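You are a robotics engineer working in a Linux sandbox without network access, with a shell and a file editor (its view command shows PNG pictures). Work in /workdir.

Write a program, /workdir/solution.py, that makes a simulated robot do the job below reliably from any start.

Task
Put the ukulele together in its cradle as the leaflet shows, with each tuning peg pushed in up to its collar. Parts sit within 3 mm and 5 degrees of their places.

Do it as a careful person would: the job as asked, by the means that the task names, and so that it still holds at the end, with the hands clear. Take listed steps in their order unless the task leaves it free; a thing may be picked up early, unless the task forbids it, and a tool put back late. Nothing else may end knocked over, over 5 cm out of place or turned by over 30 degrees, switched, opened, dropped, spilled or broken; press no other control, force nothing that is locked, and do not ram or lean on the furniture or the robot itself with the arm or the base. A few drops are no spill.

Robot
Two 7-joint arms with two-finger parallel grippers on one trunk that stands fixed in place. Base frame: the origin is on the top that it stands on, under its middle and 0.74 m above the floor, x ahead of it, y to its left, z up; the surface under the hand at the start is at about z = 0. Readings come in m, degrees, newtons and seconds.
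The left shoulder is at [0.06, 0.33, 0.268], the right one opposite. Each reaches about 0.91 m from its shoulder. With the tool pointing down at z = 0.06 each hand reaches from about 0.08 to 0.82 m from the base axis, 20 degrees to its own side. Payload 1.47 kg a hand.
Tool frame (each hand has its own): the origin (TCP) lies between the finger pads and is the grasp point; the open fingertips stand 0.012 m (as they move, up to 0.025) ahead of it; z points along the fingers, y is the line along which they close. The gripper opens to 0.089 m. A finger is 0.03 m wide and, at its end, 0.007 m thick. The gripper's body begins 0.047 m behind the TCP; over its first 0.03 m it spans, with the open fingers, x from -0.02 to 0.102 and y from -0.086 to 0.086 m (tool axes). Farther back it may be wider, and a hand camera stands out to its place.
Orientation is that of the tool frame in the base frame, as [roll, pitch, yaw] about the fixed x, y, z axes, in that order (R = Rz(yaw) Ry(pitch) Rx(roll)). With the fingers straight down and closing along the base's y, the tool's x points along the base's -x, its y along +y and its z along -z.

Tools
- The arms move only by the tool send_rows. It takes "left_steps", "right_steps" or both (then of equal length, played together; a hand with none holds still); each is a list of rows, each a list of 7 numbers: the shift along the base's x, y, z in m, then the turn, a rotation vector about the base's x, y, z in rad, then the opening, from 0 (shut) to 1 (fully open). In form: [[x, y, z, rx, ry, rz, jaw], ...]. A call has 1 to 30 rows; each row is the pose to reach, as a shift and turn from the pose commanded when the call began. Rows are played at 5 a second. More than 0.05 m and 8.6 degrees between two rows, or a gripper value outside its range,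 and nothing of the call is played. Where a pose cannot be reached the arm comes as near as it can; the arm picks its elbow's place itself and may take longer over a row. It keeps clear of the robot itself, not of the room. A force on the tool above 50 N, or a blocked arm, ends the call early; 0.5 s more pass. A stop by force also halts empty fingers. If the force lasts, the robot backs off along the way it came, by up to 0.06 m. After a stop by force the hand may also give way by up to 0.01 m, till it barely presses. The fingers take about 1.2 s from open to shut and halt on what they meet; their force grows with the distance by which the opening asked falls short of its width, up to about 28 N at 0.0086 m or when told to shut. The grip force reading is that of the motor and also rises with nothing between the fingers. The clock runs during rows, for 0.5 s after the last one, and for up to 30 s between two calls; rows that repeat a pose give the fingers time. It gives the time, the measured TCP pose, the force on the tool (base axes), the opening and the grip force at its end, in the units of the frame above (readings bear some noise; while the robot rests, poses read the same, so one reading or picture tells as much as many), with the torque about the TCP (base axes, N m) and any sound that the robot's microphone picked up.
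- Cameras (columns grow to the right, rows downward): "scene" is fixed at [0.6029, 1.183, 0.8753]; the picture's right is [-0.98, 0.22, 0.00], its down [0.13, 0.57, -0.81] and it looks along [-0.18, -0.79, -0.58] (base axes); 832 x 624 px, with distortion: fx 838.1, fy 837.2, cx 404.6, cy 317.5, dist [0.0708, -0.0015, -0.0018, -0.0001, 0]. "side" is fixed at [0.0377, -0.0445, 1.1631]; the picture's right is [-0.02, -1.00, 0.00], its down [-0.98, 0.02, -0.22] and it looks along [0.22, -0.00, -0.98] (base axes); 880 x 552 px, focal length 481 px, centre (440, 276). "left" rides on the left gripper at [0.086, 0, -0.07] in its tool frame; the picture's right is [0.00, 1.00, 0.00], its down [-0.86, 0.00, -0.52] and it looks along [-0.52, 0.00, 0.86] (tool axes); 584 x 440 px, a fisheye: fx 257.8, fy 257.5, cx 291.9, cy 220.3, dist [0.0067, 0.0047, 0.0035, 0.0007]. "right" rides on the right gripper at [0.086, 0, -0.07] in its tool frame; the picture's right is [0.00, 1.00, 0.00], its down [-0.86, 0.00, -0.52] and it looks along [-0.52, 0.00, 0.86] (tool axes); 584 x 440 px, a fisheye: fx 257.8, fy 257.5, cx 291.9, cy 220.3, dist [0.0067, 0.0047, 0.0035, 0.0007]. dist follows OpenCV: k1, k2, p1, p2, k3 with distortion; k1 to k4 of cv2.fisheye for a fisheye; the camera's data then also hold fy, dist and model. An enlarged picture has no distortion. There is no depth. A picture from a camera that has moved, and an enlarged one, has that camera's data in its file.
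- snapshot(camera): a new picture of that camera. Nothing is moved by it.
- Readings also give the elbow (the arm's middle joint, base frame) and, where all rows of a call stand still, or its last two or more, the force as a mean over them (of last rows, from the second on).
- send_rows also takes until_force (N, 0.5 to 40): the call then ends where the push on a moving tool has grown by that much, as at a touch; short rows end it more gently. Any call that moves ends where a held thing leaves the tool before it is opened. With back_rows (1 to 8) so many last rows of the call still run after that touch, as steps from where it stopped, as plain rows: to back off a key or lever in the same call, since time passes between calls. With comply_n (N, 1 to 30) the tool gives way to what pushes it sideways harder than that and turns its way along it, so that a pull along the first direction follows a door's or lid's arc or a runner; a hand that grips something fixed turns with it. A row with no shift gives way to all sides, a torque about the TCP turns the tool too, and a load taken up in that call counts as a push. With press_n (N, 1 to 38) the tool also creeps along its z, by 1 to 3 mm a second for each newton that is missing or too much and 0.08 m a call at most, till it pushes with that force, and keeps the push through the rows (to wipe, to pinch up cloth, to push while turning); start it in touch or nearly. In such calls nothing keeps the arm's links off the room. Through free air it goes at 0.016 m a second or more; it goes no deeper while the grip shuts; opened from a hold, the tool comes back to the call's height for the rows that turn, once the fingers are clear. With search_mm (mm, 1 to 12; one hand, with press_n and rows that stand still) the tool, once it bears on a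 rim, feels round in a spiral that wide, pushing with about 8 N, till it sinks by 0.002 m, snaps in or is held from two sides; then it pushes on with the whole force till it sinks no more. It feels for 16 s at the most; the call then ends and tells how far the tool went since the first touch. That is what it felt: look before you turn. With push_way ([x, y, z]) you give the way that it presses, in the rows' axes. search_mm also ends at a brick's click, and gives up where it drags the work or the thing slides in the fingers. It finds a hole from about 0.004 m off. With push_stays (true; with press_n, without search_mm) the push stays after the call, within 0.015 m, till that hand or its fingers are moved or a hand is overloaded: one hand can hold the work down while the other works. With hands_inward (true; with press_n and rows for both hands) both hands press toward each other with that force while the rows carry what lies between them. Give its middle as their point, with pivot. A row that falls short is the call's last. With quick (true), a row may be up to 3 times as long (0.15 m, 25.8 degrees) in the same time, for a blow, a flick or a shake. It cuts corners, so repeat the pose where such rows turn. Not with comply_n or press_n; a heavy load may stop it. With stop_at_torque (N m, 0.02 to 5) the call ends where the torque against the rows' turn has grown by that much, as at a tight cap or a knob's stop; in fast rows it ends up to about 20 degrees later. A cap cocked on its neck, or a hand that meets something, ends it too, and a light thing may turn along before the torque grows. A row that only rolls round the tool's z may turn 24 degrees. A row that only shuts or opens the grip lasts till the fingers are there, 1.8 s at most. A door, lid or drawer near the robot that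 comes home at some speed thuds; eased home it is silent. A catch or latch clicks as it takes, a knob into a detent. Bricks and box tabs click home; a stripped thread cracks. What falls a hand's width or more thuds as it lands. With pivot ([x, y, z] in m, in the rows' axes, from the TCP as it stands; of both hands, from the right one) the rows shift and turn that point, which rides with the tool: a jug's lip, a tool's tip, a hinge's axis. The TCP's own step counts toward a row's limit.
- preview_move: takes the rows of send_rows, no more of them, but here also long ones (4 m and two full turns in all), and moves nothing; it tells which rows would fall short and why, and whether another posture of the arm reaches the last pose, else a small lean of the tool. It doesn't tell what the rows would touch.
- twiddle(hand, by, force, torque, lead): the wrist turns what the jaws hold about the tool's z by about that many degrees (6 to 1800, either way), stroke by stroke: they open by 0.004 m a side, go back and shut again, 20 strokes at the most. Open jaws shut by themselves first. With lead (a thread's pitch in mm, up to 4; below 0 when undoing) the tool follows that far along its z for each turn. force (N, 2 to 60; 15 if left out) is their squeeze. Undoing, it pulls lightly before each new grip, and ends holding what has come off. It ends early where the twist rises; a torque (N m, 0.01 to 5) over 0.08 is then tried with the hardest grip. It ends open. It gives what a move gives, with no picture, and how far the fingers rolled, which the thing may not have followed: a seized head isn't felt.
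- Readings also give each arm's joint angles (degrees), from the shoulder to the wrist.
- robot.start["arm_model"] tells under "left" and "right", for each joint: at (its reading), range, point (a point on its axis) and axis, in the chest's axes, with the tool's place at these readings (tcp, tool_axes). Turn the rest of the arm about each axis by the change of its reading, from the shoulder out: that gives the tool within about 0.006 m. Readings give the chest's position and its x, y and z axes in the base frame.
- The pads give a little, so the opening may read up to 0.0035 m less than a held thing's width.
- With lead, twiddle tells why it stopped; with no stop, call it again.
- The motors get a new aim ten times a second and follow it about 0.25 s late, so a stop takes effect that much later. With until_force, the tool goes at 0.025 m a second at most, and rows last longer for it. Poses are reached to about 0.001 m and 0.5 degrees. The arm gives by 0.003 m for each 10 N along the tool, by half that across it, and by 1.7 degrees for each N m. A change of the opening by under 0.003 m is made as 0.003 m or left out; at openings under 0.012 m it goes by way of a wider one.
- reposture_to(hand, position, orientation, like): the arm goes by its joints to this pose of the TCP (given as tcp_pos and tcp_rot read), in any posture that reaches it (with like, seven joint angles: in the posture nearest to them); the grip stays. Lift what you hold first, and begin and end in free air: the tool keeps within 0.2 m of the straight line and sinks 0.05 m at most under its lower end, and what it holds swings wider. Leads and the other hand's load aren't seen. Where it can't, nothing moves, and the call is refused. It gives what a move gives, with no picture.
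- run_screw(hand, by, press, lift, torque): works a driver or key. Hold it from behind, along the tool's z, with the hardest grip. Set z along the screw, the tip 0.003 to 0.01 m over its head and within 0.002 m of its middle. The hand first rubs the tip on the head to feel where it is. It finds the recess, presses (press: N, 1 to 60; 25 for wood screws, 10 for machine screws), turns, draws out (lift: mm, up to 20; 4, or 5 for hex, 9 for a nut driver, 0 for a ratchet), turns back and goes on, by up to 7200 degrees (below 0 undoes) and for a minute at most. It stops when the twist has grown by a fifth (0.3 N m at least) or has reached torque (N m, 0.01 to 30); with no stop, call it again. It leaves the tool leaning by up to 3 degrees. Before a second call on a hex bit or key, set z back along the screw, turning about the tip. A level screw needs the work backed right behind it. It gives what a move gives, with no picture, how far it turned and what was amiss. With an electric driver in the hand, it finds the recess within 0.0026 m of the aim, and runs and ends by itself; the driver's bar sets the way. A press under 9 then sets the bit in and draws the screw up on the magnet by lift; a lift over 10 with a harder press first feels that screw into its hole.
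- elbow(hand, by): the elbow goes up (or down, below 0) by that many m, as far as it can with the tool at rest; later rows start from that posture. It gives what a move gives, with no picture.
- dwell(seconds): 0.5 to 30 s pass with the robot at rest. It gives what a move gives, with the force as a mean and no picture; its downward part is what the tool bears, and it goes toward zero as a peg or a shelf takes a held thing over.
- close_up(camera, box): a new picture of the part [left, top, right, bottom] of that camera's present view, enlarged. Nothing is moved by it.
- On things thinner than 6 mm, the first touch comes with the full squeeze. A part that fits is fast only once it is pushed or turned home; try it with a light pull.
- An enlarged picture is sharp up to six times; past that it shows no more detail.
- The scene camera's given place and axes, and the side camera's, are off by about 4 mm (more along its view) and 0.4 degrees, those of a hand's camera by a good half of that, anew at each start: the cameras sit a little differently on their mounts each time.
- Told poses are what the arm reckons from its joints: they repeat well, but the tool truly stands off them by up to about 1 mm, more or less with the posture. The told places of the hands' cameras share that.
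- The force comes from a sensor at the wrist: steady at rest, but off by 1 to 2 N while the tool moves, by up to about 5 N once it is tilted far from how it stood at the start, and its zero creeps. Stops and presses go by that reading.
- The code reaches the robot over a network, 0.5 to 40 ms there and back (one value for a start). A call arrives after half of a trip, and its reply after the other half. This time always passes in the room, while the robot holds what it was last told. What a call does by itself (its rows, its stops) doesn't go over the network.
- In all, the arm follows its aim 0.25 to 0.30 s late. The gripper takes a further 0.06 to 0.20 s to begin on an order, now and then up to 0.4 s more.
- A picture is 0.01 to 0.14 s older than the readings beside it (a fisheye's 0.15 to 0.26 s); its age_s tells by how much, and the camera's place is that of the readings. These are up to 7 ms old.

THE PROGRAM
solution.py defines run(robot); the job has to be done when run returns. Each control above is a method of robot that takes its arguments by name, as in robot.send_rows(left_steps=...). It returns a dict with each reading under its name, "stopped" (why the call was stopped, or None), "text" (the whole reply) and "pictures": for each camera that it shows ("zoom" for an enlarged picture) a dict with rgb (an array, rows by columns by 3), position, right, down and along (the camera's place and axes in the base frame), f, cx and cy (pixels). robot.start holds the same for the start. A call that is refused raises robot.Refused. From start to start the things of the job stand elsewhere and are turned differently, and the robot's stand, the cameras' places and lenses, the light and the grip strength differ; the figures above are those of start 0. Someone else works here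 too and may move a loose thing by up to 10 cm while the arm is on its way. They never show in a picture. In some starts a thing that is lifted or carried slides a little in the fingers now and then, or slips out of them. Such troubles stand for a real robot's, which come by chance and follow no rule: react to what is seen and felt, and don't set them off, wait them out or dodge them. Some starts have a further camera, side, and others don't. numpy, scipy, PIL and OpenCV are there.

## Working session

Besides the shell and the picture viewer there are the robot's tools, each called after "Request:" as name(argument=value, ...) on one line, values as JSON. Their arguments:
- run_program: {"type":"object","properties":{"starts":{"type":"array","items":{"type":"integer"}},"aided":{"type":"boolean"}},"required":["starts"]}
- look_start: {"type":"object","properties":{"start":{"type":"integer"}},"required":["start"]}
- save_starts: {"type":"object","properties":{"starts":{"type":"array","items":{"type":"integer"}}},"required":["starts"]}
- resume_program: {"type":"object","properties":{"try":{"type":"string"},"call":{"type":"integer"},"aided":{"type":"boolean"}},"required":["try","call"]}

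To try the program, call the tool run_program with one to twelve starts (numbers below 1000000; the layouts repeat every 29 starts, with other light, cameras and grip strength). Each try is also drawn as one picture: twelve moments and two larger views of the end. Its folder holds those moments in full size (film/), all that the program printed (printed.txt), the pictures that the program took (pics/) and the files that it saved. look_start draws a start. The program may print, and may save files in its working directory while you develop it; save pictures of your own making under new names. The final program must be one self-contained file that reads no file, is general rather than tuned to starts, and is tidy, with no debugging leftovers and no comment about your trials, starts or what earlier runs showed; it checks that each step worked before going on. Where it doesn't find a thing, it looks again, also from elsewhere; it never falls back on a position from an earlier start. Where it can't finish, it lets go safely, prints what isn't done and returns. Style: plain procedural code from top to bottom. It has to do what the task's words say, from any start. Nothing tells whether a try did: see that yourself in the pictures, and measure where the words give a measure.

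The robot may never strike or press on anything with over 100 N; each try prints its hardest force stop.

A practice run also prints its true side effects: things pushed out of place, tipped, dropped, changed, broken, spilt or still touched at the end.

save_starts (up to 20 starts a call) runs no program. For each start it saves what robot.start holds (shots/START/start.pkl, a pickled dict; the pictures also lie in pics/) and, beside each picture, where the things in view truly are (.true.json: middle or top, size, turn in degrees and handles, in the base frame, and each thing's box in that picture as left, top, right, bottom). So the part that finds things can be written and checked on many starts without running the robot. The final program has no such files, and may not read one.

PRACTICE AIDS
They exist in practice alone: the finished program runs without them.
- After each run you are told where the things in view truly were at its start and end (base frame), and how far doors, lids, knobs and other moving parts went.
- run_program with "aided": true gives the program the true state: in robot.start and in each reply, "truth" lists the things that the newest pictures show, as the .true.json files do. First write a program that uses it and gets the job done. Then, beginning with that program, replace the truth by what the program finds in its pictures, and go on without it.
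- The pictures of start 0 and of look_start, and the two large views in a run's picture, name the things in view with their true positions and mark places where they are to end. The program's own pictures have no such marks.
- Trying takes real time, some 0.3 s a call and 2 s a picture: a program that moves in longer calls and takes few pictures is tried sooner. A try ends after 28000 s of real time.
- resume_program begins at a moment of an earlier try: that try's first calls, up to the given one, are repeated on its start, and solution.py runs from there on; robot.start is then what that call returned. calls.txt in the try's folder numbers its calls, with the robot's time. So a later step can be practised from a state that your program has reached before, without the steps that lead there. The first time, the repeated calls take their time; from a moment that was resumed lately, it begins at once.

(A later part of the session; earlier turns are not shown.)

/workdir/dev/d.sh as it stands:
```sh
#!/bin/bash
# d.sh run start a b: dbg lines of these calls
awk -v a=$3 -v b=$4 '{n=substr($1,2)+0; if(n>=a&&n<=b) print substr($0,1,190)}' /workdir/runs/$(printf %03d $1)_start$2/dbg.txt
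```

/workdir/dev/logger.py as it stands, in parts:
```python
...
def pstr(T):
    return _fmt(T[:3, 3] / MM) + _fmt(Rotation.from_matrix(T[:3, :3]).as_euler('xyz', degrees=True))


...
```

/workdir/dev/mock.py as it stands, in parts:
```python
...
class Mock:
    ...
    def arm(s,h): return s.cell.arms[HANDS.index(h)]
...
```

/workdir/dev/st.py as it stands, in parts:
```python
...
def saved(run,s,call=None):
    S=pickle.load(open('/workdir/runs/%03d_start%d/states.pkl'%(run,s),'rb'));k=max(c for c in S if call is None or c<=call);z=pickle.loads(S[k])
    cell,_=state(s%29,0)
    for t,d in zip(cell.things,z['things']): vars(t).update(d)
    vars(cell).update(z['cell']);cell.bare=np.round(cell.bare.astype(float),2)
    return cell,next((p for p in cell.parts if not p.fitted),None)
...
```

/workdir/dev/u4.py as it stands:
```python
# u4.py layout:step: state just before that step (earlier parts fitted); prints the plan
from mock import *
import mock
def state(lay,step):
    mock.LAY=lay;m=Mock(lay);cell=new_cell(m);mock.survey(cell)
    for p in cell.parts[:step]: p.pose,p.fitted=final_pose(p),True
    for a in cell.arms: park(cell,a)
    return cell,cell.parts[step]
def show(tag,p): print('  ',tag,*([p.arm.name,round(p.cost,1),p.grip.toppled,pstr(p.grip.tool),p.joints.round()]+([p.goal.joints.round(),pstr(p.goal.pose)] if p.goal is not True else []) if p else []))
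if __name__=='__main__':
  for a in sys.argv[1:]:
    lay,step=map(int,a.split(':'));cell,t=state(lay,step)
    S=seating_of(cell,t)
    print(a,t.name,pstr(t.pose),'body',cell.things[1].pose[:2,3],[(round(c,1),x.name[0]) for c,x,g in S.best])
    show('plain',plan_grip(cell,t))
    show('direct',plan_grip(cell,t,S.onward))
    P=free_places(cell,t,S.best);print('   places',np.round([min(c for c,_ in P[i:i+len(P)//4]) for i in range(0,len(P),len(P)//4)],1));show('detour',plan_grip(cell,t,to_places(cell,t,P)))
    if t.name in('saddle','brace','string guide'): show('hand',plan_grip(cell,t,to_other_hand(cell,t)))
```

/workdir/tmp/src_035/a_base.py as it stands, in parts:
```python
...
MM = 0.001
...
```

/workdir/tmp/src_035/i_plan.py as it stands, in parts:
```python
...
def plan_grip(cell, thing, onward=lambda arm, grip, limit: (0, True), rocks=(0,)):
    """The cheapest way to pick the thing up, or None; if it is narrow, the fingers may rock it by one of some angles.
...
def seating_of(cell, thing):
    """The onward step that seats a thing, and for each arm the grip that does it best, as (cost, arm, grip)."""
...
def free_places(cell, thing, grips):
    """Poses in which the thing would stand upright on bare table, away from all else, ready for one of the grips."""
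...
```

```bash
cd /workdir; cat src/j_pick.py; cd dev; ./d.sh 35 262 1100 1156 | cut -c1-200;  ./d.sh 35 262 1490 1900 | cut -c1-200 | head -90
```

```text
# ---------------------------------------------------------------- picking up

# Edge scores: above the one a fit is trusted at once, below the other it is worthless.
SURE, FAINT = 0.55, 0.32


def refit(guesses, views, screens):
    """The guesses as the views show them; the search is widened if the last of them fits poorly."""
    fits = [fit(guesses, views, screens, 2.5)]
    for width in 1, 3:
        rough = [rough_fit(each, views, screens, 20) for each in guesses[:-1]]
        rough.append(rough_fit(altered(guesses[-1], doubt=width * guesses[-1].doubt), views, screens, 20))
        fits.append(fit(rough, views, screens, 2.5))
        best = max(fits, key=lambda fitted: sum(each.score for each in fitted))
        if best[-1].score > SURE:
            break
    return best


def best_fit(guesses, views, screens):
    return max((fit([guess], views, screens, 2.5)[0] for guess in guesses), key=lambda each: each.score)


def guess_in_hand(arm):
    """The load may have slid between the fingers, or turned about the line of their pinch."""
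    pinch = arm.tool @ shift_mm(z=fingertip(arm.opening) - 4)
    return guess_of(arm.load.kind.model, arm.load.pose, spread((3, 0.7, 2), (1.5, 6, 1)), pinch)


def lying_flat(kind, pose):
    """The nearest pose in which a thing lies flat on the table."""
    upmost = pose[:3, np.argmax(np.abs(pose[2, :3]))]
    spin = unit(np.cross(upmost * np.sign(upmost[2]), UP)) * np.arccos(min(1, abs(upmost[2])))
    level = nudged(pose @ shift(*kind.middle), np.r_[0, 0, 0, spin]) @ shift(*-kind.middle)
    return shift(z=-lowest(kind, level)) @ level


def lowest(kind, pose):
    return apply(pose, kind.hull)[:, 2].min()


def rolled(kind, pose, angle):
    return pose @ shift(*kind.middle) @ turn("x", angle) @ shift(*-kind.middle)


def resting_pose(kind, pose, views, screens):
    """A loose thing's pose as a scored guess; unless the pictures speak against it, it stands upright on the table."""
    levers = np.array([np.delete(np.ptp(kind.hull, axis=0), axis).max() / 2 for axis in range(3)])
    doubt, options = spread(3, np.maximum(2.5, 3 * MM / levers / DEG)), []
    starts = [rolled(kind, pose, roll) for roll in range(0, 360, kind.topple or 360)]

    def misgiving(seen):
        marked = edge_score(kind.markings, seen.pose, views, screens) or FAINT
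        return np.clip(FAINT - marked, *both(0.15)) - seen.score - 0.05 * seen.pose[2, 2]

    for start in sorted(starts, key=lambda start: -start[2, 2]):
        seen, = refit([guess_of(kind.model, start, doubt, start @ shift(*kind.middle))], views, screens)
        sunk = max(0, -lowest(kind, seen.pose))
        options.append((misgiving(seen) + 50 * sunk, altered(seen, pose=shift(z=sunk) @ seen.pose)))
        if min(lowest(kind, pose), lowest(kind, seen.pose)) < 0.005 and kind is not KINDS["peg"]:
            flat = guess_of(kind.model, lying_flat(kind, start), spread((3, 3, 0.3), (0.05, 0.05, 4)))
            seen, = refit([flat], views, screens)
            options.append((misgiving(seen) - 0.08, seen))
        cost, best = cheapest(options)
        if cost < -0.8 and best.pose[2, 2] > 0.9:
            break
    dbg("resting", np.array([each.score for _, each in options]))
    return best


def locate(cell, thing, views):
    """Measure a loose thing, which has to be about where it was seen."""
    seen = resting_pose(thing.kind, thing.pose, views, screens_for(cell, thing))
    dbg("locate", thing.name, seen.score, pstr(seen.pose), "moved", gap(thing.pose, seen.pose))
    dbg_show("locate", views, thing.kind.model, seen.pose, screens_for(cell, thing))
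    if seen.score < max(FAINT, SURE - 0.12 * misses_at(cell, thing.name, centre_of(thing))):
        miss(cell, thing, f"the {thing.name} is not where it was seen")
    thing.pose = seen.pose


def hover_over(tool):
    return shift(z=0.025) @ tool @ shift(z=-0.03)


def step_aside(cell, arm, pose, posture):
    """Take the tool to where it looks down on a pose from the side that has more room."""
    options = [(1, raised(arm, pose))]
    for x, y in (0, 0.07), (0, -0.07), (-0.07, 0), (0.05, 0), (0, 0):
        aside = raised(arm, pose @ shift(x, y, -0.03))
        cost, joints = best_posture(cell, arm, aside, posture)
        if cost < np.inf and bend_between(posture, joints) < 70:
            options.append((-min(room_aloft(cell, arm, joints)[0], 0.02), aside))
    travel(cell, arm, cheapest(options)[1], posture)


def inspect(cell, thing, plan):
    """Measure a lying thing from two places on the way to its grip."""
    arm, near = plan.arm, hover_over(plan.tool)
    park(cell, other_arm(cell, arm))
    set_jaw(cell, arm, plan.jaw)
    step_aside(cell, arm, near, plan.joints)
    views = [picture(cell, arm, apply(thing.pose, thing.kind.hull))]
    move(cell, arm, raised(arm, near))
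    move(cell, arm, near)
    locate(cell, thing, views + [picture(cell, arm, apply(thing.pose, thing.kind.hull))])


def backed_off(tool, distance):
    """The tool drawn back; unless it lies level, as nearly upward as its fingers can pass what is between them."""
    way = unit(UP - tool[:3, 1] * tool[2, 1]) if tool[2, 2] < -0.4 else -tool[:3, 2]
    return shift(*distance * way) @ tool


def way_out(neck_pose, thing):
    """The shortest level shift that brings a thing out from under the neck."""
    skin, roof = apply(thing.pose, thinned(thing.kind.model.skin, 5 * MM)), apply(neck_pose, KINDS["neck"].model.skin)
    roof = thinned(roof[roof[:, 2] > skin[:, 2].max() + 0.01, :2], 4 * MM)
    shifts = [distance * MM * turn("z", heading)[:3, 0]
              for distance in range(0, 90, 10) for heading in range(0, 360, 45)]
    return next((each for each in shifts if cdist((skin + each)[:, :2], roof).min(initial=1) > 6 * MM), shifts[0])


def shut_on(cell, thing, plan):
    """Bring the open fingers round the thing and shut them; the opening has to show that they hold it."""
    arm, width, above = plan.arm, plan.grip.width, backed_off(plan.tool, 0.022)
    set_jaw(cell, arm, plan.jaw)
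    move(cell, arm, above)
    glide(cell, arm, plan.tool, 2.5, until_force=6)
    if gap(arm.tool, plan.tool)[0] > 2:
        cell.balked.append((arm, plan.tool, (12, 10)))
        glide(cell, arm, above)
        raise RuntimeError(f"the fingers met something beside the {thing.name}")
    set_jaw(cell, arm, 0)
    send(cell, arm, np.zeros((3, 6)))
    dbg("grasped", arm.opening, width, arm.force)
    if not max(1, width - 4.5) < arm.opening < width + 2:
        set_jaw(cell, arm, plan.jaw)
        move(cell, arm, above)
        raise RuntimeError(f"the fingers missed the {thing.name}")


def shut_on_facets(cell, ring, plan):
    """Try the grip at several turns about the rosette, till the opening shows that the fingers lie flat on facets."""
    obstacles, first = obstacles_near(cell, ring, ring.pose), plan.twin
    for share in np.array([0, 4, -4, 2, -2, 6, 1, -1, 3, -3, 5, -5]) / 12:
        twin = turn("z", share * FACET) @ first
        if not share or crowding(cell, obstacles, ring.pose @ twin @ plan.grip.tool, plan.jaw, 0) < np.inf:
            plan.twin, plan.tool = twin, ring.pose @ twin @ plan.grip.tool
            shut_on(cell, ring, plan)
            if plan.arm.opening < ACROSS_FACETS:
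                return


def close_on(cell, thing, plan):
    """Grip the thing, and note how it is held."""
    arm = plan.arm
    (shut_on_facets if thing.name == "rosette" and plan.goal.seated else shut_on)(cell, thing, plan)
    slide = step_between(inv(plan.grip.tool), inv(arm.tool) @ thing.pose @ plan.twin)
    arm.load, arm.hold = thing, shift(slide[0], 0, slide[2]) @ inv(plan.grip.tool)
    arm.least_opening = max(arm.opening - 6, arm.opening / 2)
    thing.taken_from.append(thing.pose)
    arm.goal, arm.put_back = plan.goal, Record(pose=thing.pose @ plan.twin, tool=plan.tool, joints=plan.joints)


def sight_load(cell, arm, lookers):
    """Measure how the arm's load sits in its fingers; gives its edge score."""
    views = [picture(cell, each, apply(arm.load.pose, arm.load.kind.hull)) for each in lookers]
    held, = refit([guess_in_hand(arm)], views, ())
    dbg("held", held.score, step_between(arm.hold, inv(arm.tool) @ held.pose) / spread(1, 1))
    dbg_show("held", views, held.model, held.pose, [])
    if held.score > FAINT:
        arm.load.pose, arm.hold = held.pose, inv(arm.tool) @ held.pose
    return held.score


def grasp(cell, thing, plan):
    """Take the thing from the table or the other hand and lift it a little; a picture has to show it well held."""
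    arm, giver, neck = plan.arm, other_arm(cell, plan.arm), cell.parts[-1].host
    close_on(cell, thing, plan)
    if giver.load:
        arm.put_back = plan.goal
        release(cell, giver)
        move(cell, giver, giver.tool @ shift(z=-0.08))
        park(cell, giver)
    if neck.fitted and way_out(neck.pose, thing).any():
        move(cell, arm, shift(*way_out(neck.pose, thing) + 0.003 * UP) @ arm.tool, 3)
    move(cell, arm, shift(z=0.03) @ arm.tool, 6)
    planned, score = arm.hold, sight_load(cell, arm, [arm])
    if plan.goal.seated and (score < FAINT or gap(planned, arm.hold)[1] > 10):
        cell.balked.append((arm, plan.tool, (12, 10)))
        raise RuntimeError(f"the {thing.name} does not sit in the fingers as it should")


def release(cell, arm):
    """Open the fingers a little and draw them up."""
    arm.load = None
    set_jaw(cell, arm, max(arm.opening + 7, 13))
    move(cell, arm, backed_off(arm.tool, 0.02) @ shift(z=-0.02), 8)


def set_down(cell, arm, place):
    """Stand the load at a place on the table, and let go; if it has tipped in the fingers, the table rights it."""
    tool = place.pose @ inv(arm.hold)
    tool = tool if max(gap(tool, place.tool)) < 6 else place.tool
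    hanging = max(0, lowest(arm.load.kind, place.pose) - lowest(arm.load.kind, tool @ arm.hold))
    travel(cell, arm, shift(z=0.02 + hanging) @ tool, place.joints)
    glide(cell, arm, shift(z=-0.003) @ tool, 1, until_force=3 + 3 * (hanging > 0.002))
    release(cell, arm)


def choose_grip(cell, thing, seating, aside):
    """A grip that takes the thing to its seat, or to a free place if it is to go aside or is far better gripped there.

    A large thing may go back to where it lay first. A toppled one goes to the other hand, if need be by way of
    a free place. A peg that stands on the edge of its button is set down aslant, so that it falls flat.
    """
    make_way_for(cell, thing)
    plan, best, kind = None if aside else plan_grip(cell, thing, seating.onward), cheapest(seating.best)[0], thing.kind
    cost = plan.cost if plan else np.inf
    if cost > best + 4:
        places = free_places(cell, thing, seating.best)
        back = [(0, pose) for pose in thing.taken_from[:1] if kind.size > SMALL and max(gap(pose, thing.pose)) > 20]
        detours = [] if aside else [(4, seating.onward, both(12))]
        detours += [(max(3.5, best - 1), to_places(cell, thing, back + places))]
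        if kind is KINDS["peg"] and abs(thing.pose[2, 2]) < 0.7:
            aslant = [(rest, shift_mm(z=4) @ pose @ turn("x", roll)) for rest, pose in places for roll in both(48)]
            detours += [(1, to_places(cell, thing, aslant))]
        if kind.topple and thing.pose[2, 2] < 0.5:
            flat = [(0, lying_flat(kind, pose @ turn("x", roll)))
                    for roll in range(kind.topple, 360, kind.topple) for _, pose in places]
            detours += [(6, to_other_hand(cell, thing)), (16, to_places(cell, thing, flat))]
        for handicap, *particulars in detours:
            detour = plan_grip(cell, thing, *particulars) if handicap < cost else None
            if detour and detour.cost + handicap < cost:
                plan, cost = detour, detour.cost + handicap
        plan = plan or plan_grip(cell, thing, detours[-1][1], (-24, -12, 12, 24))
    dbg("plan", thing.name, *([plan.arm.name, plan.goal.seated or ("toppled" if plan.grip.toppled else "detour"), plan.cost, plan.grip.cost, plan.grip.width, plan.jaw, pstr(plan.grip.tool), plan.joints.round()] if plan else []))
    return plan


def hand_over(cell, giver, seating):
    """Pass a toppled thing to the other hand, in a grip that can stand it upright."""
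    thing = giver.load
    travel(cell, giver, giver.goal.pose @ inv(giver.hold), giver.goal.joints)
    plan = choose_grip(cell, thing, seating, aside=True)
    if not plan:
        balk(cell, giver, giver.tool, f"cannot pass the {thing.name} on")
    travel(cell, plan.arm, plan.tool @ shift(z=-0.09), plan.joints)
    if sight_load(cell, giver, [plan.arm, giver]) < FAINT:
        raise RuntimeError(f"the {thing.name} cannot be made out in the fingers")
    plan.tool = thing.pose @ plan.twin @ plan.grip.tool
    grasp(cell, thing, plan)
    return plan


def open_way(cell, thing, obstacles):
    """The level shift that takes a thing over free ground to where it has most room."""
    skin, ways = apply(thing.pose, thing.kind.model.skin), []
    away, rise = KDTree(skin * [1, 1, 0]), obstacles[:, 2] - skin[:, 2].min()
    ground = centre_of(thing) * [1, 1, 0] + corners(*[np.arange(-0.24, 0.24, 0.004)] * 2, [0])
    ground = ground[np.abs(away.query(ground)[0] - 0.033) < 0.03]
    level, walled = (KDTree(obstacles[among] * [1, 1, 0]).query(ground)[0] < within
                     for among, within in ((np.abs(rise) < 0.003, 0.008), (np.abs(rise - 0.04) < 0.037, 0.004)))
    taken = walled + 0.5 * ~(level | shown_bare(cell.views[-3:], ground))
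    for way in [0.04 * (levelled(thing.pose, 0) @ turn("z", heading))[:3, 0] for heading in range(0, 360, 15)]:
        gaps = np.array([away.query(ground - share * way)[0] for share in np.linspace(0.2, 1, 5)])
        cost = taken[gaps.min(axis=0) < 0.002].sum() / 25 + 2 * taken[gaps[-1] < 0.018].mean()
        cost += 20 * max(0, 0.1 - centre_of(thing)[0] - way[0])
        ways.append((cost + 2 * misses_at(cell, thing.name, centre_of(thing) + way), way))
    dbg("ways", np.array([cost for cost, _ in ways]))
    return cheapest(ways)[1]


def drag_clear(cell, thing):
    """Slide a thing that is hemmed in toward more room, under the shut fingertips."""
    skin, obstacles = apply(thing.pose, thing.kind.model.skin), obstacles_near(cell, thing, thing.pose)
    way, presses = open_way(cell, thing, obstacles), []
    for arm, spot, heading, lean in itertools.product(cell.arms, thing.kind.patch[1::3], range(0, 360, 45), (0, -1, 1)):
        top = skin[norm((skin - apply(thing.pose, spot))[:, :2]) < 0.02, 2].max()
        tips = levelled(thing.pose @ shift(*spot), top) @ looking(0, 0, 0, heading, 25 * lean)
        tool = tips @ shift_mm(-15 * lean, 0, -fingertip(0))
        cost, joints = comfort(cell, arm, tool)
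        cost += max(crowding(cell, obstacles, shift(*share * way) @ tool, 0, 0) for share in (0, 0.5, 1))
        cost += 50 * norm(spot - thing.kind.middle) + 0.5 * (heading % 180 > 0) + 3 * abs(lean)
        presses.append((cost, arm, tool, joints))
    cost, arm, tool, joints = cheapest(presses)
    dbg("drag", thing.name, arm.name, cost, way / MM, pstr(tool))
    if cost == np.inf or skin[:, 2].min() > 0.02:
        miss(cell, thing, f"there is no grip on the {thing.name}")
    park(cell, other_arm(cell, arm))
    set_jaw(cell, arm, 0)
    travel(cell, arm, shift(z=0.015) @ tool, joints)
    glide(cell, arm, shift(z=-0.01) @ tool, 1, until_force=3)
    glide(cell, arm, shift_mm(z=-1) @ arm.aim)
    if glide(cell, arm, shift(*way) @ arm.aim, 1.5, until_force=10):
        cell.misses.append((thing.name, centre_of(thing) + way))
    dbg("dragged", arm.force, pstr(arm.tool))
    thing.pose, thing.strayed = shift(*(arm.tool - tool)[:2, 3]) @ thing.pose, True
    glide(cell, arm, shift(z=0.03) @ arm.tool, 5)
    find_again(cell, thing)


def pick_up(cell, thing, seating, aside=False):
    """Look closely at the thing, and take it as soon as the best grip is the one that the hand hovers over.

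    If there is no grip on it where it lies, or several have failed there, it is slid elsewhere first.
    """
    looked, failures = None, sum(norm((pose[:3, 3] - centre_of(thing))[:2]) < 0.06 for _, pose, _ in cell.balked)
    if failures > (4 if thing.kind.size > SMALL else 2):
        cell.balked.clear()
        drag_clear(cell, thing)
    for look in range(8):
        plan = choose_grip(cell, thing, seating, aside)
        if not plan and look:
            drag_clear(cell, thing)
        elif not plan:
            locate(cell, thing, circle_over(cell, cell.arms, apply(thing.pose, thing.kind.hull)))
        elif looked and plan.arm is looked.arm and max(np.divide(gap(plan.tool, looked.tool), (40, 20))) < 1:
            grasp(cell, thing, plan)
            return hand_over(cell, plan.arm, seating) if plan.goal.pose[2, 3] > ALOFT else plan
        else:
            inspect(cell, thing, plan)
        looked = plan
    miss(cell, thing, f"there is no grip on the {thing.name}")


[1100] squeeze 7.9 11.4 11.6 [1.16 -0.43 -0.06] [0.4 0.0 -0.6 0.0]
[1101] squeeze 8.8 12.6 12.41 [1.06 -0.03 0.54] [0.2 -0.2 -1.1 -0.2]
[1102] squeeze 9.0 14.0 13.59 [0.26 0.27 -0.96] [-0.3 -0.4 1.1 0.5]
[1103] squeeze 9.0 15.49 14.99 [-0.24 0.47 -0.46] [-1.7 -0.3 1.2 0.5]
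[1104] squeeze 9.1 15.8 15.59 [-0.34 0.07 -0.06] [-0.4 -0.2 0.8 0.3]
[1105] squeeze 9.0 18.1 17.6 [-0.84 -0.43 0.24] [-0.6 -0.1 0.5 0.6]
[1106] carried [0.85 0.87] [17.7 -0.8 0.1] [-18.9 -0.1 1.9]
[1107] unwound [1.1 0.4 -0.4] [-2.3 -0.6 0.8]
[1131] neck 0.8 [1.09 -1.08 -1.27 -0.24 0.03 0.07]
[1131] sight 3 [0.82 0.8] host [-0.01 0.01 -0.08 -0.14 0.01 0.02] part [0.0 0.0 -0.08 0.04 -0.2 -0.0]
[1131] examined peg True 0.1 [-0.1 -0.1 -0.64 -0.44 0.28 0.07]
[1131] RESULT peg 0.1 [-0.1 -0.1 -0.64 -0.44 0.28 0.07]
[1131] plan peg right detour 8.51 0.75 21 30.0 [-18.58 -0.0 22.76][180.0 15.0 -0.0] [-16.0 -19.0 4.0 170.0 -4.0 44.0 -12.0]
[1139] resting [0.8]
[1139] locate peg 0.8 [266.88 -383.13 19.31][-1.51 0.19 2.99] moved [0.21 1.44]
[1139] plan peg right detour 8.14 0.75 21 30.0 [-18.58 -0.0 22.76][180.0 15.0 -0.0] [-11.0 -20.0 -0.0 171.0 -8.0 44.0 -8.0]
[1144] grasped 21.1 21 [0.2 0.3 0.6]
[1146] held 0.8 [0.61 0.68 -1.14 0.41 0.21 -0.5]
[1153] SAYS stopped in row 22 (right hand): touch
[1155] plan peg left True 6.59 1.0 21 30.0 [-25.6 0.0 22.77][180.0 15.0 180.0] [-7.0 20.0 7.0 126.0 7.0 47.0 24.0]
[1490] SAYS stopped in row 23 (left hand): touch
[1492] plan peg right True 5.18 1.0 21 30.0 [-25.6 0.0 22.77][180.0 15.0 180.0] [50.0 57.0 7.0 68.0 5.0 43.0 140.0]
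[1504] resting [0.81]
[1504] locate peg 0.81 [459.81 299.0 5.84][-0.07 -2.66 89.95] moved [1.49 2.8]
[1504] plan peg left detour 3.42 0.25 21 30.0 [-14.5 -0.0 20.93][180.0 0.0 -0.0] [16.0 11.0 -8.0 143.0 -3.0 27.0 100.0]
[1516] resting [0.83]
[1516] locate peg 0.83 [460.29 299.87 6.09][-0.33 -3.16 89.9] moved [1.02 0.57]
[1516] plan peg left detour 3.19 0.25 21 30.0 [-14.5 -0.0 20.93][180.0 0.0 -0.0] [6.0 11.0 2.0 143.0 -8.0 27.0 104.0]
[1521] grasped 21.1 21 [-1.2 -1.1 -0.3]
[1523] held 0.85 [0.22 0.96 0.51 0.65 -0.13 0.43]
[1525] SAYS stopped in row 24 (left hand): touch
[1527] plan peg right True 5.26 1.0 21 30.0 [-25.6 0.0 22.77][180.0 15.0 180.0] [50.0 57.0 7.0 69.0 5.0 43.0 140.0]
[1539] resting [0.82]
[1539] locate peg 0.82 [460.49 299.51 5.86][0.16 -3.08 90.12] moved [1.02 2.92]
[1539] plan peg left detour 3.56 0.35 21 30.0 [-19.5 0.0 21.93][180.0 0.0 -0.0] [8.0 11.0 0.0 142.0 -7.0 27.0 104.0]
[1551] resting [0.81]
[1551] locate peg 0.81 [460.76 299.5 5.82][-0.52 -2.41 90.12] moved [0.27 0.96]
[1551] plan peg left detour 3.02 0.25 21 30.0 [-14.5 -0.0 20.93][180.0 0.0 -0.0] [15.0 11.0 -7.0 143.0 -3.0 26.0 100.0]
[1556] grasped 21.1 21 [-1.0 -1.0 -0.7]
[1558] held 0.85 [0.1 0.95 -0.58 0.49 0.44 0.31]
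[1560] SAYS stopped in row 23 (left hand): touch
[1562] TROUBLE no grip brings the peg to its seat @ install/install/fetch
[1566] plan peg right True 5.17 1.0 21 30.0 [-25.6 0.0 22.77][180.0 15.0 180.0] [50.0 57.0 7.0 69.0 5.0 43.0 140.0]
[1575] resting [0.74]
[1575] locate peg 0.74 [459.73 299.76 5.94][2.44 -2.68 89.93] moved [1.27 3.81]
[1575] plan peg left detour 3.34 0.35 21 30.0 [-19.5 0.0 21.93][180.0 0.0 -0.0] [14.0 12.0 -6.0 140.0 -2.0 31.0 100.0]
[1587] resting [0.84]
[1587] locate peg 0.84 [460.33 300.51 6.38][-0.31 -3.31 89.91] moved [1.07 2.82]
[1587] plan peg left detour 3.07 0.0 21 30.0 [-19.5 0.0 20.93][180.0 0.0 -0.0] [10.0 11.0 -2.0 143.0 -7.0 27.0 104.0]
[1592] grasped 20.9 21 [-1.2 -1.0 0.0]
[1594] held 0.84 [0.08 1.03 0.51 0.38 -0.43 0.17]
[1596] SAYS stopped in row 23 (left hand): touch
[1598] plan peg right True 5.23 1.0 21 30.0 [-25.6 0.0 22.77][180.0 15.0 180.0] [51.0 57.0 6.0 68.0 5.0 43.0 140.0]
[1610] resting [0.83]
[1610] locate peg 0.83 [459.67 300.21 5.95][-0.22 -3.31 90.11] moved [0.87 3.24]
[1610] plan peg left detour 3.57 0.35 21 30.0 [-19.5 0.0 21.93][180.0 0.0 -0.0] [10.0 11.0 -2.0 143.0 -6.0 27.0 104.0]
[1622] resting [0.83]
[1622] locate peg 0.83 [460.39 300.35 6.48][-0.2 -3.2 89.98] moved [0.9 0.17]
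[1622] plan peg left detour 3.05 0.0 21 30.0 [-19.5 0.0 20.93][180.0 0.0 -0.0] [9.0 11.0 -1.0 143.0 -7.0 27.0 104.0]
[1627] grasped 20.9 21 [-1.1 -0.9 -0.3]
[1629] held 0.85 [0.06 1.09 0.5 0.24 -0.32 0.09]
[1631] SAYS stopped in row 23 (left hand): touch
[1633] plan peg right True 5.25 1.0 21 30.0 [-25.6 0.0 22.77][180.0 15.0 180.0] [50.0 57.0 7.0 68.0 5.0 43.0 140.0]
[1646] resting [0.81]
[1646] locate peg 0.81 [459.45 299.62 6.02][-0.23 -3.48 90.29] moved [1.14 3.33]
[1646] plan peg right True 5.5 1.56 21 30.0 [-29.5 0.0 21.93][180.0 0.0 180.0] [56.0 65.0 -2.0 50.0 4.0 62.0 144.0]
[1651] grasped 21.1 21 [0.6 -0.2 0.8]
[1653] held 0.9 [0.9 -0.15 0.0 -0.18 0.93 -0.69]
[1659] neck 0.77 [-0.36 0.26 -1.77 -0.3 0.2 0.41]
[1659] sight 1 [0.77 0.83] host [-0.43 0.34 -0.41 0.01 0.12 0.04] part [-0.24 -1.33 0.14 -0.42 -0.16 0.2]
[1661] stance left 2.96 [12.54 -8.11 14.04][-180.0 30.0 -90.0] [69.0 17.0 9.0 125.0 24.0 10.0 144.0]
[1670] neck 0.71 [2.06 -0.59 -0.48 -0.1 -0.19 -0.27]
[1670] sight 2 [0.8 0.88] host [-0.12 -0.88 -0.06 -0.04 -0.03 -0.12] part [0.11 -0.03 -0.22 0.52 0.12 -0.49]
[1673] neck 0.79 [1.68 -0.88 -0.45 -0.1 -0.17 -0.31]
[1673] sight 2 [0.8 0.88] host [0.21 -0.72 0.11 -0.04 -0.04 -0.08] part [0.0 0.17 0.05 0.26 -0.03 -0.0]
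[1674] squeeze 0.0 0.0 0.0 [-0.05 -0.15 -0.06] [0.0 0.0 0.0 0.0]
[1675] squeeze 0.0 -0.2 0.4 [0.65 -0.35 0.14] [0.2 0.0 0.0 0.2]
[1676] squeeze 0.0 1.39 1.89 [-0.55 -0.35 0.04] [1.2 -0.1 -1.1 -0.1]
[1677] squeeze 0.1 3.2 3.09 [-0.65 -0.05 0.04] [-0.2 -0.4 -0.7 0.3]
[1678] squeeze -0.01 3.9 4.0 [-1.05 0.45 -0.36] [-0.2 -0.7 0.0 0.0]
[1679] squeeze 0.09 5.3 5.21 [-0.85 0.35 -0.66] [-0.6 -0.8 1.3 0.2]
[1680] squeeze 0.09 6.51 6.31 [-1.05 0.05 -0.76] [-1.0 -0.6 1.1 0.0]
[1681] squeeze 3.9 4.8 5.39 [0.85 -0.05 0.64] [-0.2 -0.7 -0.6 0.1]
[1682] squeeze 4.0 5.69 6.4 [-0.55 0.05 0.24] [0.3 -0.6 -0.2 0.2]
[1683] squeeze 3.9 7.3 7.5 [-0.25 -0.75 -0.26] [-0.1 -1.2 0.2 0.4]
[1684] squeeze 4.91 7.51 7.41 [-0.35 -0.55 -0.26] [-1.1 -1.0 0.9 0.1]
[1685] squeeze 7.1 7.29 7.89 [0.05 -0.25 0.04] [0.1 -1.1 -0.9 0.4]
[1686] unwound [2.6 -0.6 -0.5] [-3.5 0.6 0.9]
[1688] neck 0.8 [1.0 -1.49 -0.24 -0.09 -0.27 -0.49]
[1688] sight 2 [0.81 0.87] host [0.31 -0.32 0.17 -0.01 -0.08 0.03] part [-0.13 0.17 0.15 0.04 0.37 -0.22]
[1688] seen 16.92 [16.93 0.19 -0.29 0.12 0.41 -0.14]
[1688] squeeze 0.0 0.0 0.0 [0.5 0.5 0.37] [0.0 0.0 0.0 0.0]
[1689] squeeze 0.0 0.7 0.5 [0.1 0.4 0.37] [-0.4 -0.2 0.1 0.0]
[1690] squeeze 0.29 2.61 2.31 [-1.0 0.4 -0.53] [-0.9 -0.6 1.7 0.4]
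[1691] squeeze 0.3 3.31 3.11 [-0.9 0.4 -0.13] [-0.8 0.4 0.8 -0.3]
[1692] squeeze 0.1 3.99 4.31 [-1.7 0.1 0.17] [0.5 -0.1 0.7 0.0]
[1693] squeeze 0.5 5.41 5.01 [-0.6 -0.6 0.07] [-1.3 -0.9 1.6 0.7]
[1694] squeeze 1.21 6.39 5.9 [-0.6 -0.4 0.07] [0.2 -0.5 0.1 0.0]
[1695] squeeze 3.21 5.8 5.8 [-0.2 -0.7 0.47] [0.1 -0.3 -0.1 0.2]
[1696] squeeze 3.51 5.69 6.09 [-0.2 -0.4 0.27] [1.0 0.0 -0.8 0.2]
[1697] squeeze 6.21 5.49 5.68 [0.3 0.1 0.57] [0.8 -0.4 -1.2 0.5]
[1698] squeeze 7.41 5.58 6.48 [0.8 0.0 0.57] [1.9 -0.5 -1.8 0.1]
[1699] unwound [2.5 -0.2 0.1] [-3.7 -0.1 0.7]
[1701] neck 0.78 [1.99 -1.52 -0.1 -0.17 -0.15 -0.27]
[1701] sight 2 [0.82 0.86] host [0.15 -0.01 0.09 -0.06 -0.04 -0.04] part [-0.38 -0.11 -0.56 -0.15 -0.03 0.0]
[1701] seen 9.16 [9.16 0.27 -0.26 0.1 0.13 0.0]
[1705] neck 0.77 [4.18 -1.14 -0.21 -0.08 -0.16 0.3]
[1705] sight 2 [0.84 0.85] host [-0.31 -0.02 -0.24 -0.03 0.0 0.0] part [1.79 0.51 -0.44 -0.14 -0.06 0.6]
[1706] stance right 1.53 [15.0 0.0 16.21][180.0 0.0 -0.0] [18.0 -24.0 -4.0 156.0 -2.0 47.0 16.0]
[1710] stance left 1.77 [12.54 -8.11 14.04][-180.0 30.0 -90.0] [69.0 16.0 9.0 125.0 24.0 10.0 144.0]
```

```bash
cd /workdir; cat dev/logger.py; cat src/m_run.py; ls dev
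```

```text
# development wrapper
import pickle as _pk, time as _time, traceback as _tb
_LOG, _TXT, _SHOW = [], [], []


def _fmt(x):
    if isinstance(x, (np.ndarray, float, np.floating)) or (isinstance(x, tuple) and x and isinstance(x[0], (float, np.floating))):
        return str(np.round(x, 2).tolist()).replace(', ', ' ')
    return str(x)


def dbg(*a):
    _TXT.append('[%d] ' % (len(_LOG) - 1) + ' '.join(map(_fmt, a)))


def dbg_show(tag, views, model, pose, screens):
    names = {id(k.model): n for n, k in KINDS.items()}; names[id(CRADLE)] = 'cradle'
    _SHOW.append((len(_LOG) - 1, tag, [(v.call, v.pose.copy()) for v in views], names[id(model)], pose, [(names[id(m)], p) for m, p in screens if id(m) in names]))


def pstr(T):
    return _fmt(T[:3, 3] / MM) + _fmt(Rotation.from_matrix(T[:3, :3]).as_euler('xyz', degrees=True))


_picture = picture


def picture(*a, **k):
    v = _picture(*a, **k); v.call = len(_LOG) - 1
    return v


class _Proxy:
    def __init__(self, robot):
        self._r = robot; self.start = robot.start; self.Refused = robot.Refused
        _LOG.append(('start', {}, {k: v for k, v in robot.start.items() if k != 'pictures'}))

    def __getattr__(self, name):
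        def call(**kw):
            try:
                r = getattr(self._r, name)(**kw)
            except self._r.Refused as e:
                _LOG.append((name, kw, {'refused': str(e)})); dbg('REFUSED', name, e); raise
            _LOG.append((name, kw, {k: v for k, v in r.items() if k != 'pictures'}))
            if name != 'close_up':
                for l in r['text'].split('\n'):
                    if not l.startswith(('clock:', 'left_', 'right_', 'chest ', 'left joints', 'right joints', 'head pan', 'stops so far', 'hardest press')): dbg('SAYS', l.split('; the commanded')[0].replace('the force on the tool changed by as much as was asked','touch')[:170])
            return r
        return call


_STATES = {}
_install = install


def install(cell, part):
    _STATES[len(_LOG) - 1] = _pk.dumps(dict(things=[{k: getattr(t, k) for k in ('pose', 'strayed', 'fitted', 'home', 'hardest_push') if hasattr(t, k)} for t in cell.things],
        arms=[dict(mount=a.mount, table=a.table, jaw=a.jaw) for a in cell.arms], cell=dict(near=cell.near, far=cell.far, bare=cell.bare.astype('f4'))))
    return _install(cell, part)


_run = run


def run(robot):
    t0 = _time.time(); c0 = _time.process_time()
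    try:
        _run(_Proxy(robot))
    except Exception:
        dbg(_tb.format_exc()); raise
    finally:
        dbg('real', _time.time() - t0, 'cpu', _time.process_time() - c0, 'MB', __import__('resource').getrusage(0).ru_maxrss // 1024)
        _pk.dump(_LOG, open('log.pkl', 'wb')); _pk.dump(_SHOW, open('show.pkl', 'wb')); _pk.dump(_STATES, open('states.pkl', 'wb')); open('dbg.txt', 'w').write('\n'.join(_TXT) + '\n')
# ---------------------------------------------------------------- the job

# The steps of the leaflet: the part, what it goes into, its pose there, how deep it goes in,
# how far above its seat it is let go, and the points of it that are joined (mm).
STEPS = [
    ("brace", "body", shift_mm(-19.7, 0, 0) @ turn("z", 90), 13, 0, corners(both(60), [0], [-8])),
    ("neck", "body", shift_mm(120.15, 0, 3.35), 36, 0, [(-8, 0, -39)]),
    ("soundboard", "body", shift_mm(0, 0, 3.3), 6.7, 0, corners((-80, 80), both(55), [0])),
    ("rosette", "soundboard", shift_mm(45.16, 0, 4) @ turn("z", 7.5), 8, 6, corners(both(16), both(16), [-8])),
    ("bridge", "soundboard", shift_mm(-51.65, 0, 9) @ turn("z", 90), 8.4, 0, corners(both(28), [0], [-9])),
    ("saddle", "bridge", shift_mm(0, 0, 10), 6, 0, corners(both(18), [0], [-8])),
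    ("string guide", "neck", shift_mm(175.7, 0, 10) @ turn("z", 90), 6, 0, corners(both(16), [0], [-8])),
    ("fretboard", "neck", shift_mm(71, 0, 5.4), 5.8, 0, corners((-50.7, 57.6), [0], [-5.4])),
] + [("peg", "neck", shift_mm(x, 28.05 * side, -14.5) @ turn("z", -90 * side), 26.5, 0, [(24, 0, 0)])
     for side in both(1) for x in (216.4, 261.2)]


def new_cell(robot):
    """Everything that the program knows about the robot and the table."""
    arms = []
    for name in HANDS:
        model = robot.start["arm_model"][name]
        sign = np.sign(model["axis"][0][2])
        resting = np.array([-35 if name == "left" else 0, -22, 0, 90, 0, 112, 0.0])
        arms.append(Record(name=name, signs=np.array([sign, 1] * 3 + [sign]), limits=model["range"] + JOINT_MARGINS,
                           shoulder=np.add(model["point"][0], robot.start["chest position"]), resting=resting,
                           parked=resting, aim=np.eye(4), mount=np.eye(4), jaw=FULL_OPENING, load=None, table=None,
                           way_back=np.zeros(3)))
    things = [Record(name=name, kind=KINDS[name], pose=None, strayed=True, host=None, home=None, fitted=True)
              for name in ("leaflet", "body", "rack", "holder")]
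    for name, host, seat, depth, drop, joints in STEPS:
        host = next(thing for thing in things if thing.name == host)
        things.append(Record(name=name, kind=KINDS[name], pose=None, strayed=True, host=host, seat=seat, depth=depth,
                             drop=drop, joints=np.array(joints) * MM, fitted=False, workers=arms, hardest_push=0,
                             taken_from=[]))
    cell = Record(robot=robot, arms=arms, things=things, parts=[thing for thing in things if thing.host],
                  stand=stand_model(arms), views=[], balked=[], misses=[], chance=np.random.default_rng(0),
                  first_out=None, near=np.array([-0.1, -0.55]), far=np.array([0.7, 0.7]))
    take_readings(cell, robot.start)
    return cell


def stand_clear(cell):
    """Put back what is held (but leave a peg that sticks in its hole), and raise both arms."""
    stand_back(cell, cell.arms)
    for arm in sorted(cell.arms, key=lambda arm: (bool(arm.load), arm is not cell.first_out)):
        if arm.load and at_hole(arm.load):
            if started(arm.load) or glide(cell, arm, shift(*-way_in(arm.load) * 0.02) @ arm.aim, 1, until_force=4):
                release(cell, arm)
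        if arm.load:
            set_down(cell, arm, arm.put_back)
        park(cell, arm)


def in_the_way(cell, part, neck):
    """Whether the neck, once fitted, would make a loose part hard to get at."""
    seated = apply(final_pose(neck), thinned(neck.kind.model.skin, 0.01))
    if cdist(seated[:, :2], apply(part.pose, part.kind.patch)[:, :2]).min() > 0.08:
        return False
    if way_out(final_pose(neck), part).any():
        return True
    lying, neck.pose = neck.pose, final_pose(neck)
    plan = plan_grip(cell, part)
    neck.pose = lying
    sooner = plan_grip(cell, part)
    dbg("in the way?", part.name, plan and plan.cost, sooner and sooner.cost)
    return bool(sooner) and (not plan or plan.cost > sooner.cost + 2.5)


def put_aside(cell, part, neck):
    if part.strayed:
        find_again(cell, part)
    if in_the_way(cell, part, neck):
        plan = pick_up(cell, part, seating_of(cell, part), aside=True)
        set_down(cell, plan.arm, plan.goal)


def take_handiest(cell, part):
    """Of several like parts that lie loose, let this one be that which is easiest to get at."""
    like, options = [other for other in named(cell, part.name) if not (other.fitted or at_hole(other))], []
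    if len(like) > 1:
        for other in like:
            make_way_for(cell, other)
            plan = plan_grip(cell, other)
            options.append(((plan.cost if plan else 20) + 5 * misses_at(cell, other.name, centre_of(other)), other))
        _, handiest = cheapest(options)
        part.pose, handiest.pose = handiest.pose, part.pose


def fetch(cell, part):
    """Pick a part up in a grip that seats it, if need be by way of a free place on the table."""
    take_handiest(cell, part)
    seating = seating_of(cell, part)
    for _ in range(4):
        plan = pick_up(cell, part, seating)
        if plan.goal.seated:
            return plan
        set_down(cell, plan.arm, plan.goal)
    raise RuntimeError(f"no grip brings the {part.name} to its seat")


def install(cell, part):
    """Do one step of the leaflet, or what is left of it, and see that it worked."""
    if part.strayed:
        find_again(cell, part)
    if started(part) or at_hole(part):
        examine(cell, [part])
        stand_clear(cell)
    if not (part.fitted or part.strayed or at_hole(part) or in_slot(part)):
        plan = fetch(cell, part)
        part.workers, part.host_known = [plan.arm, other_arm(cell, plan.arm)], False
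        bring_to_seat(cell, plan.arm)
        if part.name == "peg":
            start_peg(cell, part.workers, part)
        else:
            part.workers = with_watcher(cell, plan.arm, part, plan.goal.joints)
            (centre_over if part.drop else lower_in)(cell, part.workers, part)
        release(cell, plan.arm)
        part.pose = shift_mm(z=-part.drop) @ part.pose
        sight_seat(cell, part.workers, part)
        part.fitted = is_home(part) and part.name != "peg"
    if at_hole(part) and not (part.fitted or part.strayed):
        press_home(cell, part.workers, part)
        stand_clear(cell)
        examine(cell, [part])
    if in_slot(part) and not (part.fitted or part.strayed):
        square_up(cell, part, nearest_seat(part))
        examine(cell, [part])
    dbg("RESULT", part.name, still_out(part), step_between(np.eye(4), inv(nearest_seat(part)) @ part.pose) / spread(1, 1))
    if not part.fitted:
        raise RuntimeError(f"the {part.name} is not home")


def persevere(cell, action, *arguments):
    """Do something; after a trouble, put things in order and try again, unless the same trouble keeps coming."""
    cell.balked.clear()
    troubles = []
    while len(troubles) < 24 and max(map(troubles.count, troubles), default=0) < 10:
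        try:
            if troubles or any(arm.load for arm in cell.arms):
                stand_clear(cell)
            return action(cell, *arguments)
        except (RuntimeError, ValueError, IndexError, cell.robot.Refused) as trouble:
            dbg("TROUBLE", trouble, "@", "/".join(frame.name for frame in __import__("traceback").extract_tb(trouble.__traceback__)[1:]))
            troubles.append(str(trouble))
    raise RuntimeError(troubles[-1])


def install_missing(cell, parts):
    for part in [part for part in parts if not part.fitted]:
        for later in cell.parts[2:] if part.name == "neck" else ():
            with contextlib.suppress(RuntimeError):
                persevere(cell, put_aside, later, part)
        persevere(cell, install, part)


def complete(cell, parts, groups):
    """Fit the parts, and look over some groups of them that sit loosely, till all are home."""
    for _ in range(5):
        install_missing(cell, parts)
        for group in groups:
            persevere(cell, examine, group)
        if all(part.fitted for part in parts):
            return
    raise RuntimeError("not all parts stay in place")


def assemble(cell):
    on_body, (guide, fretboard), pegs = cell.parts[3:6], cell.parts[6:8], cell.parts[8:]
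    persevere(cell, survey)
    complete(cell, cell.parts[:6], [on_body])
    install_missing(cell, cell.parts)
    persevere(cell, straighten, guide)
    complete(cell, cell.parts, [pegs, [guide], [fretboard], on_body])


def run(robot):
    cell = new_cell(robot)
    try:
        assemble(cell)
        print("The ukulele is assembled.")
    except RuntimeError as trouble:
        missing = ", ".join(part.name for part in cell.parts if not part.fitted)
        print(f"Stopped, because {trouble}. Not fitted: {missing or 'none, but the last check is not done'}.")
    try:
        stand_clear(cell)
    except (RuntimeError, robot.Refused) as trouble:
        print(f"The arms could not be parked, because {trouble}.")
        for arm in cell.arms:
            with contextlib.suppress(RuntimeError, robot.Refused):
                if arm.load:
                    glide(cell, arm, shift(z=-arm.tool[2, 3]) @ arm.tool, until_force=3)
                    release(cell, arm)
                move(cell, arm, raised(arm, arm.tool))
ba.py
build.sh
c1.py
c2.py
cal0.pkl
cal7.pkl
cam.py
d.sh
d7.py
e1.py
e2.py
e3.py
e4.py
ed.py
ff.py
fit1.pkl
fit2.pkl
fr.py
fromshow.py
gcr.py
jolt.py
k1.py
k2.py
k3.py
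k4.py
land.py
lg.py
live.py
logger.py
m1.py
m2.py
m3.py
m4.py
met.py
mfit.py
mini.py
mk.sh
mock.py
mock_extra.py
nk.py
old
oor.py
pegs.py
pg.sh
pics.py
plot.py
rel.py
replay.sh
resume.py
ros.py
ros2.py
ros3.py
ry.py
show.py
slips.py
st.py
sv.py
sw.py
t7.py
t8.py
t9.py
tab.py
tj.py
tr.sh
tt.sh
two.sh
u1.py
u10.py
u11.py
u12.py
u13.py
u14.py
u15.py
u16.py
u17.py
u2.py
u20.py
u21.py
u3.py
u30.py
u31.py
u32.py
u33.py
u34.py
u4.py
u5.py
u6.py
u7.py
u8.py
u9.py
unused.py
v1.py
v2.py
v3.py
v4.py
v5.py
v6.py
v7.py
v8.py
xbuild.sh
```

```bash
cd /workdir/dev; grep -l states.pkl *.py; cat st.py | head -50; cat ed.py; cat build.sh mk.sh; grep -n "def best_posture" -A32 ../src/*.py | cut -d- -f3- | head -60
```

```text
logger.py
resume.py
st.py
v2.py
v5.py
v6.py
v7.py
from u4 import *
import mock,pickle
def saved(run,s,call=None):
    S=pickle.load(open('/workdir/runs/%03d_start%d/states.pkl'%(run,s),'rb'));k=max(c for c in S if call is None or c<=call);z=pickle.loads(S[k])
    cell,_=state(s%29,0)
    for t,d in zip(cell.things,z['things']): vars(t).update(d)
    vars(cell).update(z['cell']);cell.bare=np.round(cell.bare.astype(float),2)
    return cell,next((p for p in cell.parts if not p.fitted),None)
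def before(run,s,step):
    S=pickle.load(open('/workdir/runs/%03d_start%d/states.pkl'%(run,s),'rb'))
    return saved(run,s,next(k for k in sorted(S) if sum(bool(t.get('fitted')) for t in pickle.loads(S[k])['things'][4:])==step))
import re,glob
def sub(a,b):
    P=[p for p in glob.glob('/workdir/src/*.py') if a in open(p).read()];assert len(P)==1,(a,P)
    s=open(P[0]).read();assert s.count(a)==1,(a,s.count(a));open(P[0],'w').write(s.replace(a,b))
def fn(name,new):
    """replace (or with new='' delete) a top-level function"""
    for p in glob.glob('/workdir/src/*.py'):
        s=open(p).read();m=re.search(r'^def %s\(.*?(^\n\n|\Z)'%name,s,re.S|re.M)
        if m:
            open(p,'w').write(s[:m.start()]+(new.strip('\n')+'\n'+m.group(1) if new else '')+s[m.end():]);return
    raise KeyError(name)
#!/bin/bash
# build.sh [final]: concatenates src/ into solution.py; the dev build keeps dbg lines and adds the logger
cd /workdir
if [ "$1" = final ]; then cat src/*.py | grep -vE '^\s*dbg(_show)?\(' > solution.py; else cat src/*.py dev/logger.py > solution.py; fi
python3 -m py_compile solution.py && rm -rf __pycache__ && wc -l solution.py
#!/bin/bash
cd /workdir/dev; (python3 mock.py 0 "$@" & python3 mock.py 1 "$@"; wait) > /workdir/tmp/mock.txt 2>&1; grep -vE "^The uku|^Stopped" /workdir/tmp/mock.txt | sort -n | cut -c1-230 | tail -40
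../src/f_room.py:111:def best_posture(cell, arm, pose, like=None, beside=None, spacing=4):
    """The joint angles that reach the pose most comfortably, as (cost, joints); the cost is infinite if none do."""
    joints = postures(arm, pose, spacing)
    if not len(joints):
        return np.inf, None
    if beside is None:
        other = other_arm(cell, arm)
        beside = other.joints if other.load else other.parked
    robot, walls = room(cell, arm, joints, beside)
    # With its forearm rolled over, the arm swings its elbow out by itself, so it needs room for that.
    for rolled in joints[:, 4] > 125, joints[:, 4] < -125:
        walls[rolled] = walls[rolled].min(initial=1)
    clear = np.minimum(robot, walls)
    cost = np.abs(joints[:, [2, 4]]).sum(axis=1) / 120 + np.maximum(0, joints[:, 3] - 125) / 25
    cost += 3 * (np.abs(joints[:, 4]) > 100) + np.maximum(0, np.abs(joints[:, [2, 6]]) - [50, 145]).sum(axis=1) / 30
    cost += np.where(clear < 0.002, np.inf, np.maximum(0, 1.7 - clear / 0.025) ** 2)
    best = np.argmin(cost if like is None else cost + bend_between(like, joints) / 20)
    return cost[best], joints[best]


def way_cost(cell, arm, start, end):
    """What it costs to go straight from one set of joint angles to another; infinite if the way is not clear."""
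    clear = room_aloft(cell, arm, np.linspace(start, end, 4 + int(np.abs(end - start).max() / 5)))
    if clear.min() < min(0.015, clear[0] - 0.003, clear[-1] - 0.003):
        return np.inf
    return 1 + np.abs(end - start).max() / 180 + 60 * max(0, min(0.04, clear[0], clear[-1]) - clear.min())
```

```bash
cd /workdir/dev; cat > u35.py <<'E'
from st import *
cell,part=saved(35,262,1430)
print(part.name,pstr(part.pose))
seating=seating_of(cell,part)
print([(round(c,2),a.name) for c,a,g in seating.best])
def P(x,y,z,r,p,w):
    T=np.eye(4);T[:3,:3]=Rotation.from_euler('xyz',[r,p,w],degrees=True).as_matrix();T[:3,3]=np.array([x,y,z])*MM;return T
for v in [(460,300,6,0,0,90),(459.8,299,5.84,-.07,-2.66,89.95),(460.49,299.51,5.86,.16,-3.08,90.12),(459.45,299.62,6.02,-.23,-3.48,90.29),(460.03,298.98,6.04,-1.0,-3.32,-150.99)]:
    part.pose=P(*v)
    p=plan_grip(cell,part,seating.onward)
    print(v,p and (p.arm.name,round(p.cost,2),p.grip.cost,pstr(p.grip.tool),p.joints.round()))
pl=free_places(cell,part,seating.best)
for c,T in sorted(pl,key=lambda x:x[0])[:30:2]: print(round(c,2),pstr(T))
E
python3 u35.py
```

```text
peg [460.53, 300.27, 5.71][-0.1, 0.13, 89.96]
[(np.float64(4.4), 'left'), (np.float64(3.13), 'right')]
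(460, 300, 6, 0, 0, 90) ('right', np.float64(5.19), np.float64(1.004524886877828), '[-25.6, 0.0, 22.77][180.0, 15.0, 180.0]', array([ 50.,  57.,   7.,  69.,   5.,  43., 140.]))
(459.8, 299, 5.84, -0.07, -2.66, 89.95) ('left', np.float64(8.22), np.float64(0.3529411764705883), '[-19.5, 0.0, 21.93][180.0, 0.0, 180.0]', array([  5.,  11.,   3., 143.,  -7.,  27., -76.]))
(460.49, 299.51, 5.86, 0.16, -3.08, 90.12) ('left', np.float64(8.2), np.float64(0.6029411764705883), '[-24.5, 0.0, 21.93][180.0, 0.0, 180.0]', array([ 11.,  11.,  -2., 142.,  -6.,  27., -76.]))
(459.45, 299.62, 6.02, -0.23, -3.48, 90.29) ('right', np.float64(5.36), np.float64(1.5601809954751131), '[-29.5, 0.0, 21.93][180.0, 0.0, 180.0]', array([ 56.,  65.,  -2.,  50.,   4.,  62., 144.]))
(460.03, 298.98, 6.04, -1.0, -3.32, -150.99) ('left', np.float64(8.12), np.float64(0.3529411764705883), '[-19.5, 0.0, 21.93][180.0, 0.0, 180.0]', array([ -3.,  14.,   5., 137.,  -1.,  33.,  32.]))
0.5 [460.0, 300.76, 5.7][0.0, 0.0, 90.0]
0.54 [439.23, -400.0, 5.7][0.0, 0.0, 180.0]
0.55 [499.34, -279.62, 5.7][0.0, 0.0, 150.0]
0.65 [439.34, -399.62, 5.7][0.0, 0.0, 150.0]
0.65 [499.62, -279.34, 5.7][0.0, 0.0, 120.0]
0.78 [439.34, -400.38, 5.7][0.0, 0.0, -150.0]
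0.86 [439.62, -399.34, 5.7][0.0, 0.0, 120.0]
1.1 [439.62, -400.66, 5.7][0.0, 0.0, -120.0]
1.26 [460.66, 300.38, 5.7][0.0, 0.0, 30.0]
1.3 [460.77, 300.0, 5.7][0.0, 0.0, 0.0]
1.32 [440.0, -399.24, 5.7][0.0, 0.0, 90.0]
1.44 [500.38, -280.66, 5.7][0.0, 0.0, -60.0]
1.54 [500.38, -279.34, 5.7][0.0, 0.0, 60.0]
1.59 [500.0, -279.24, 5.7][0.0, 0.0, 90.0]
1.64 [440.0, -400.77, 5.7][0.0, 0.0, -90.0]
```

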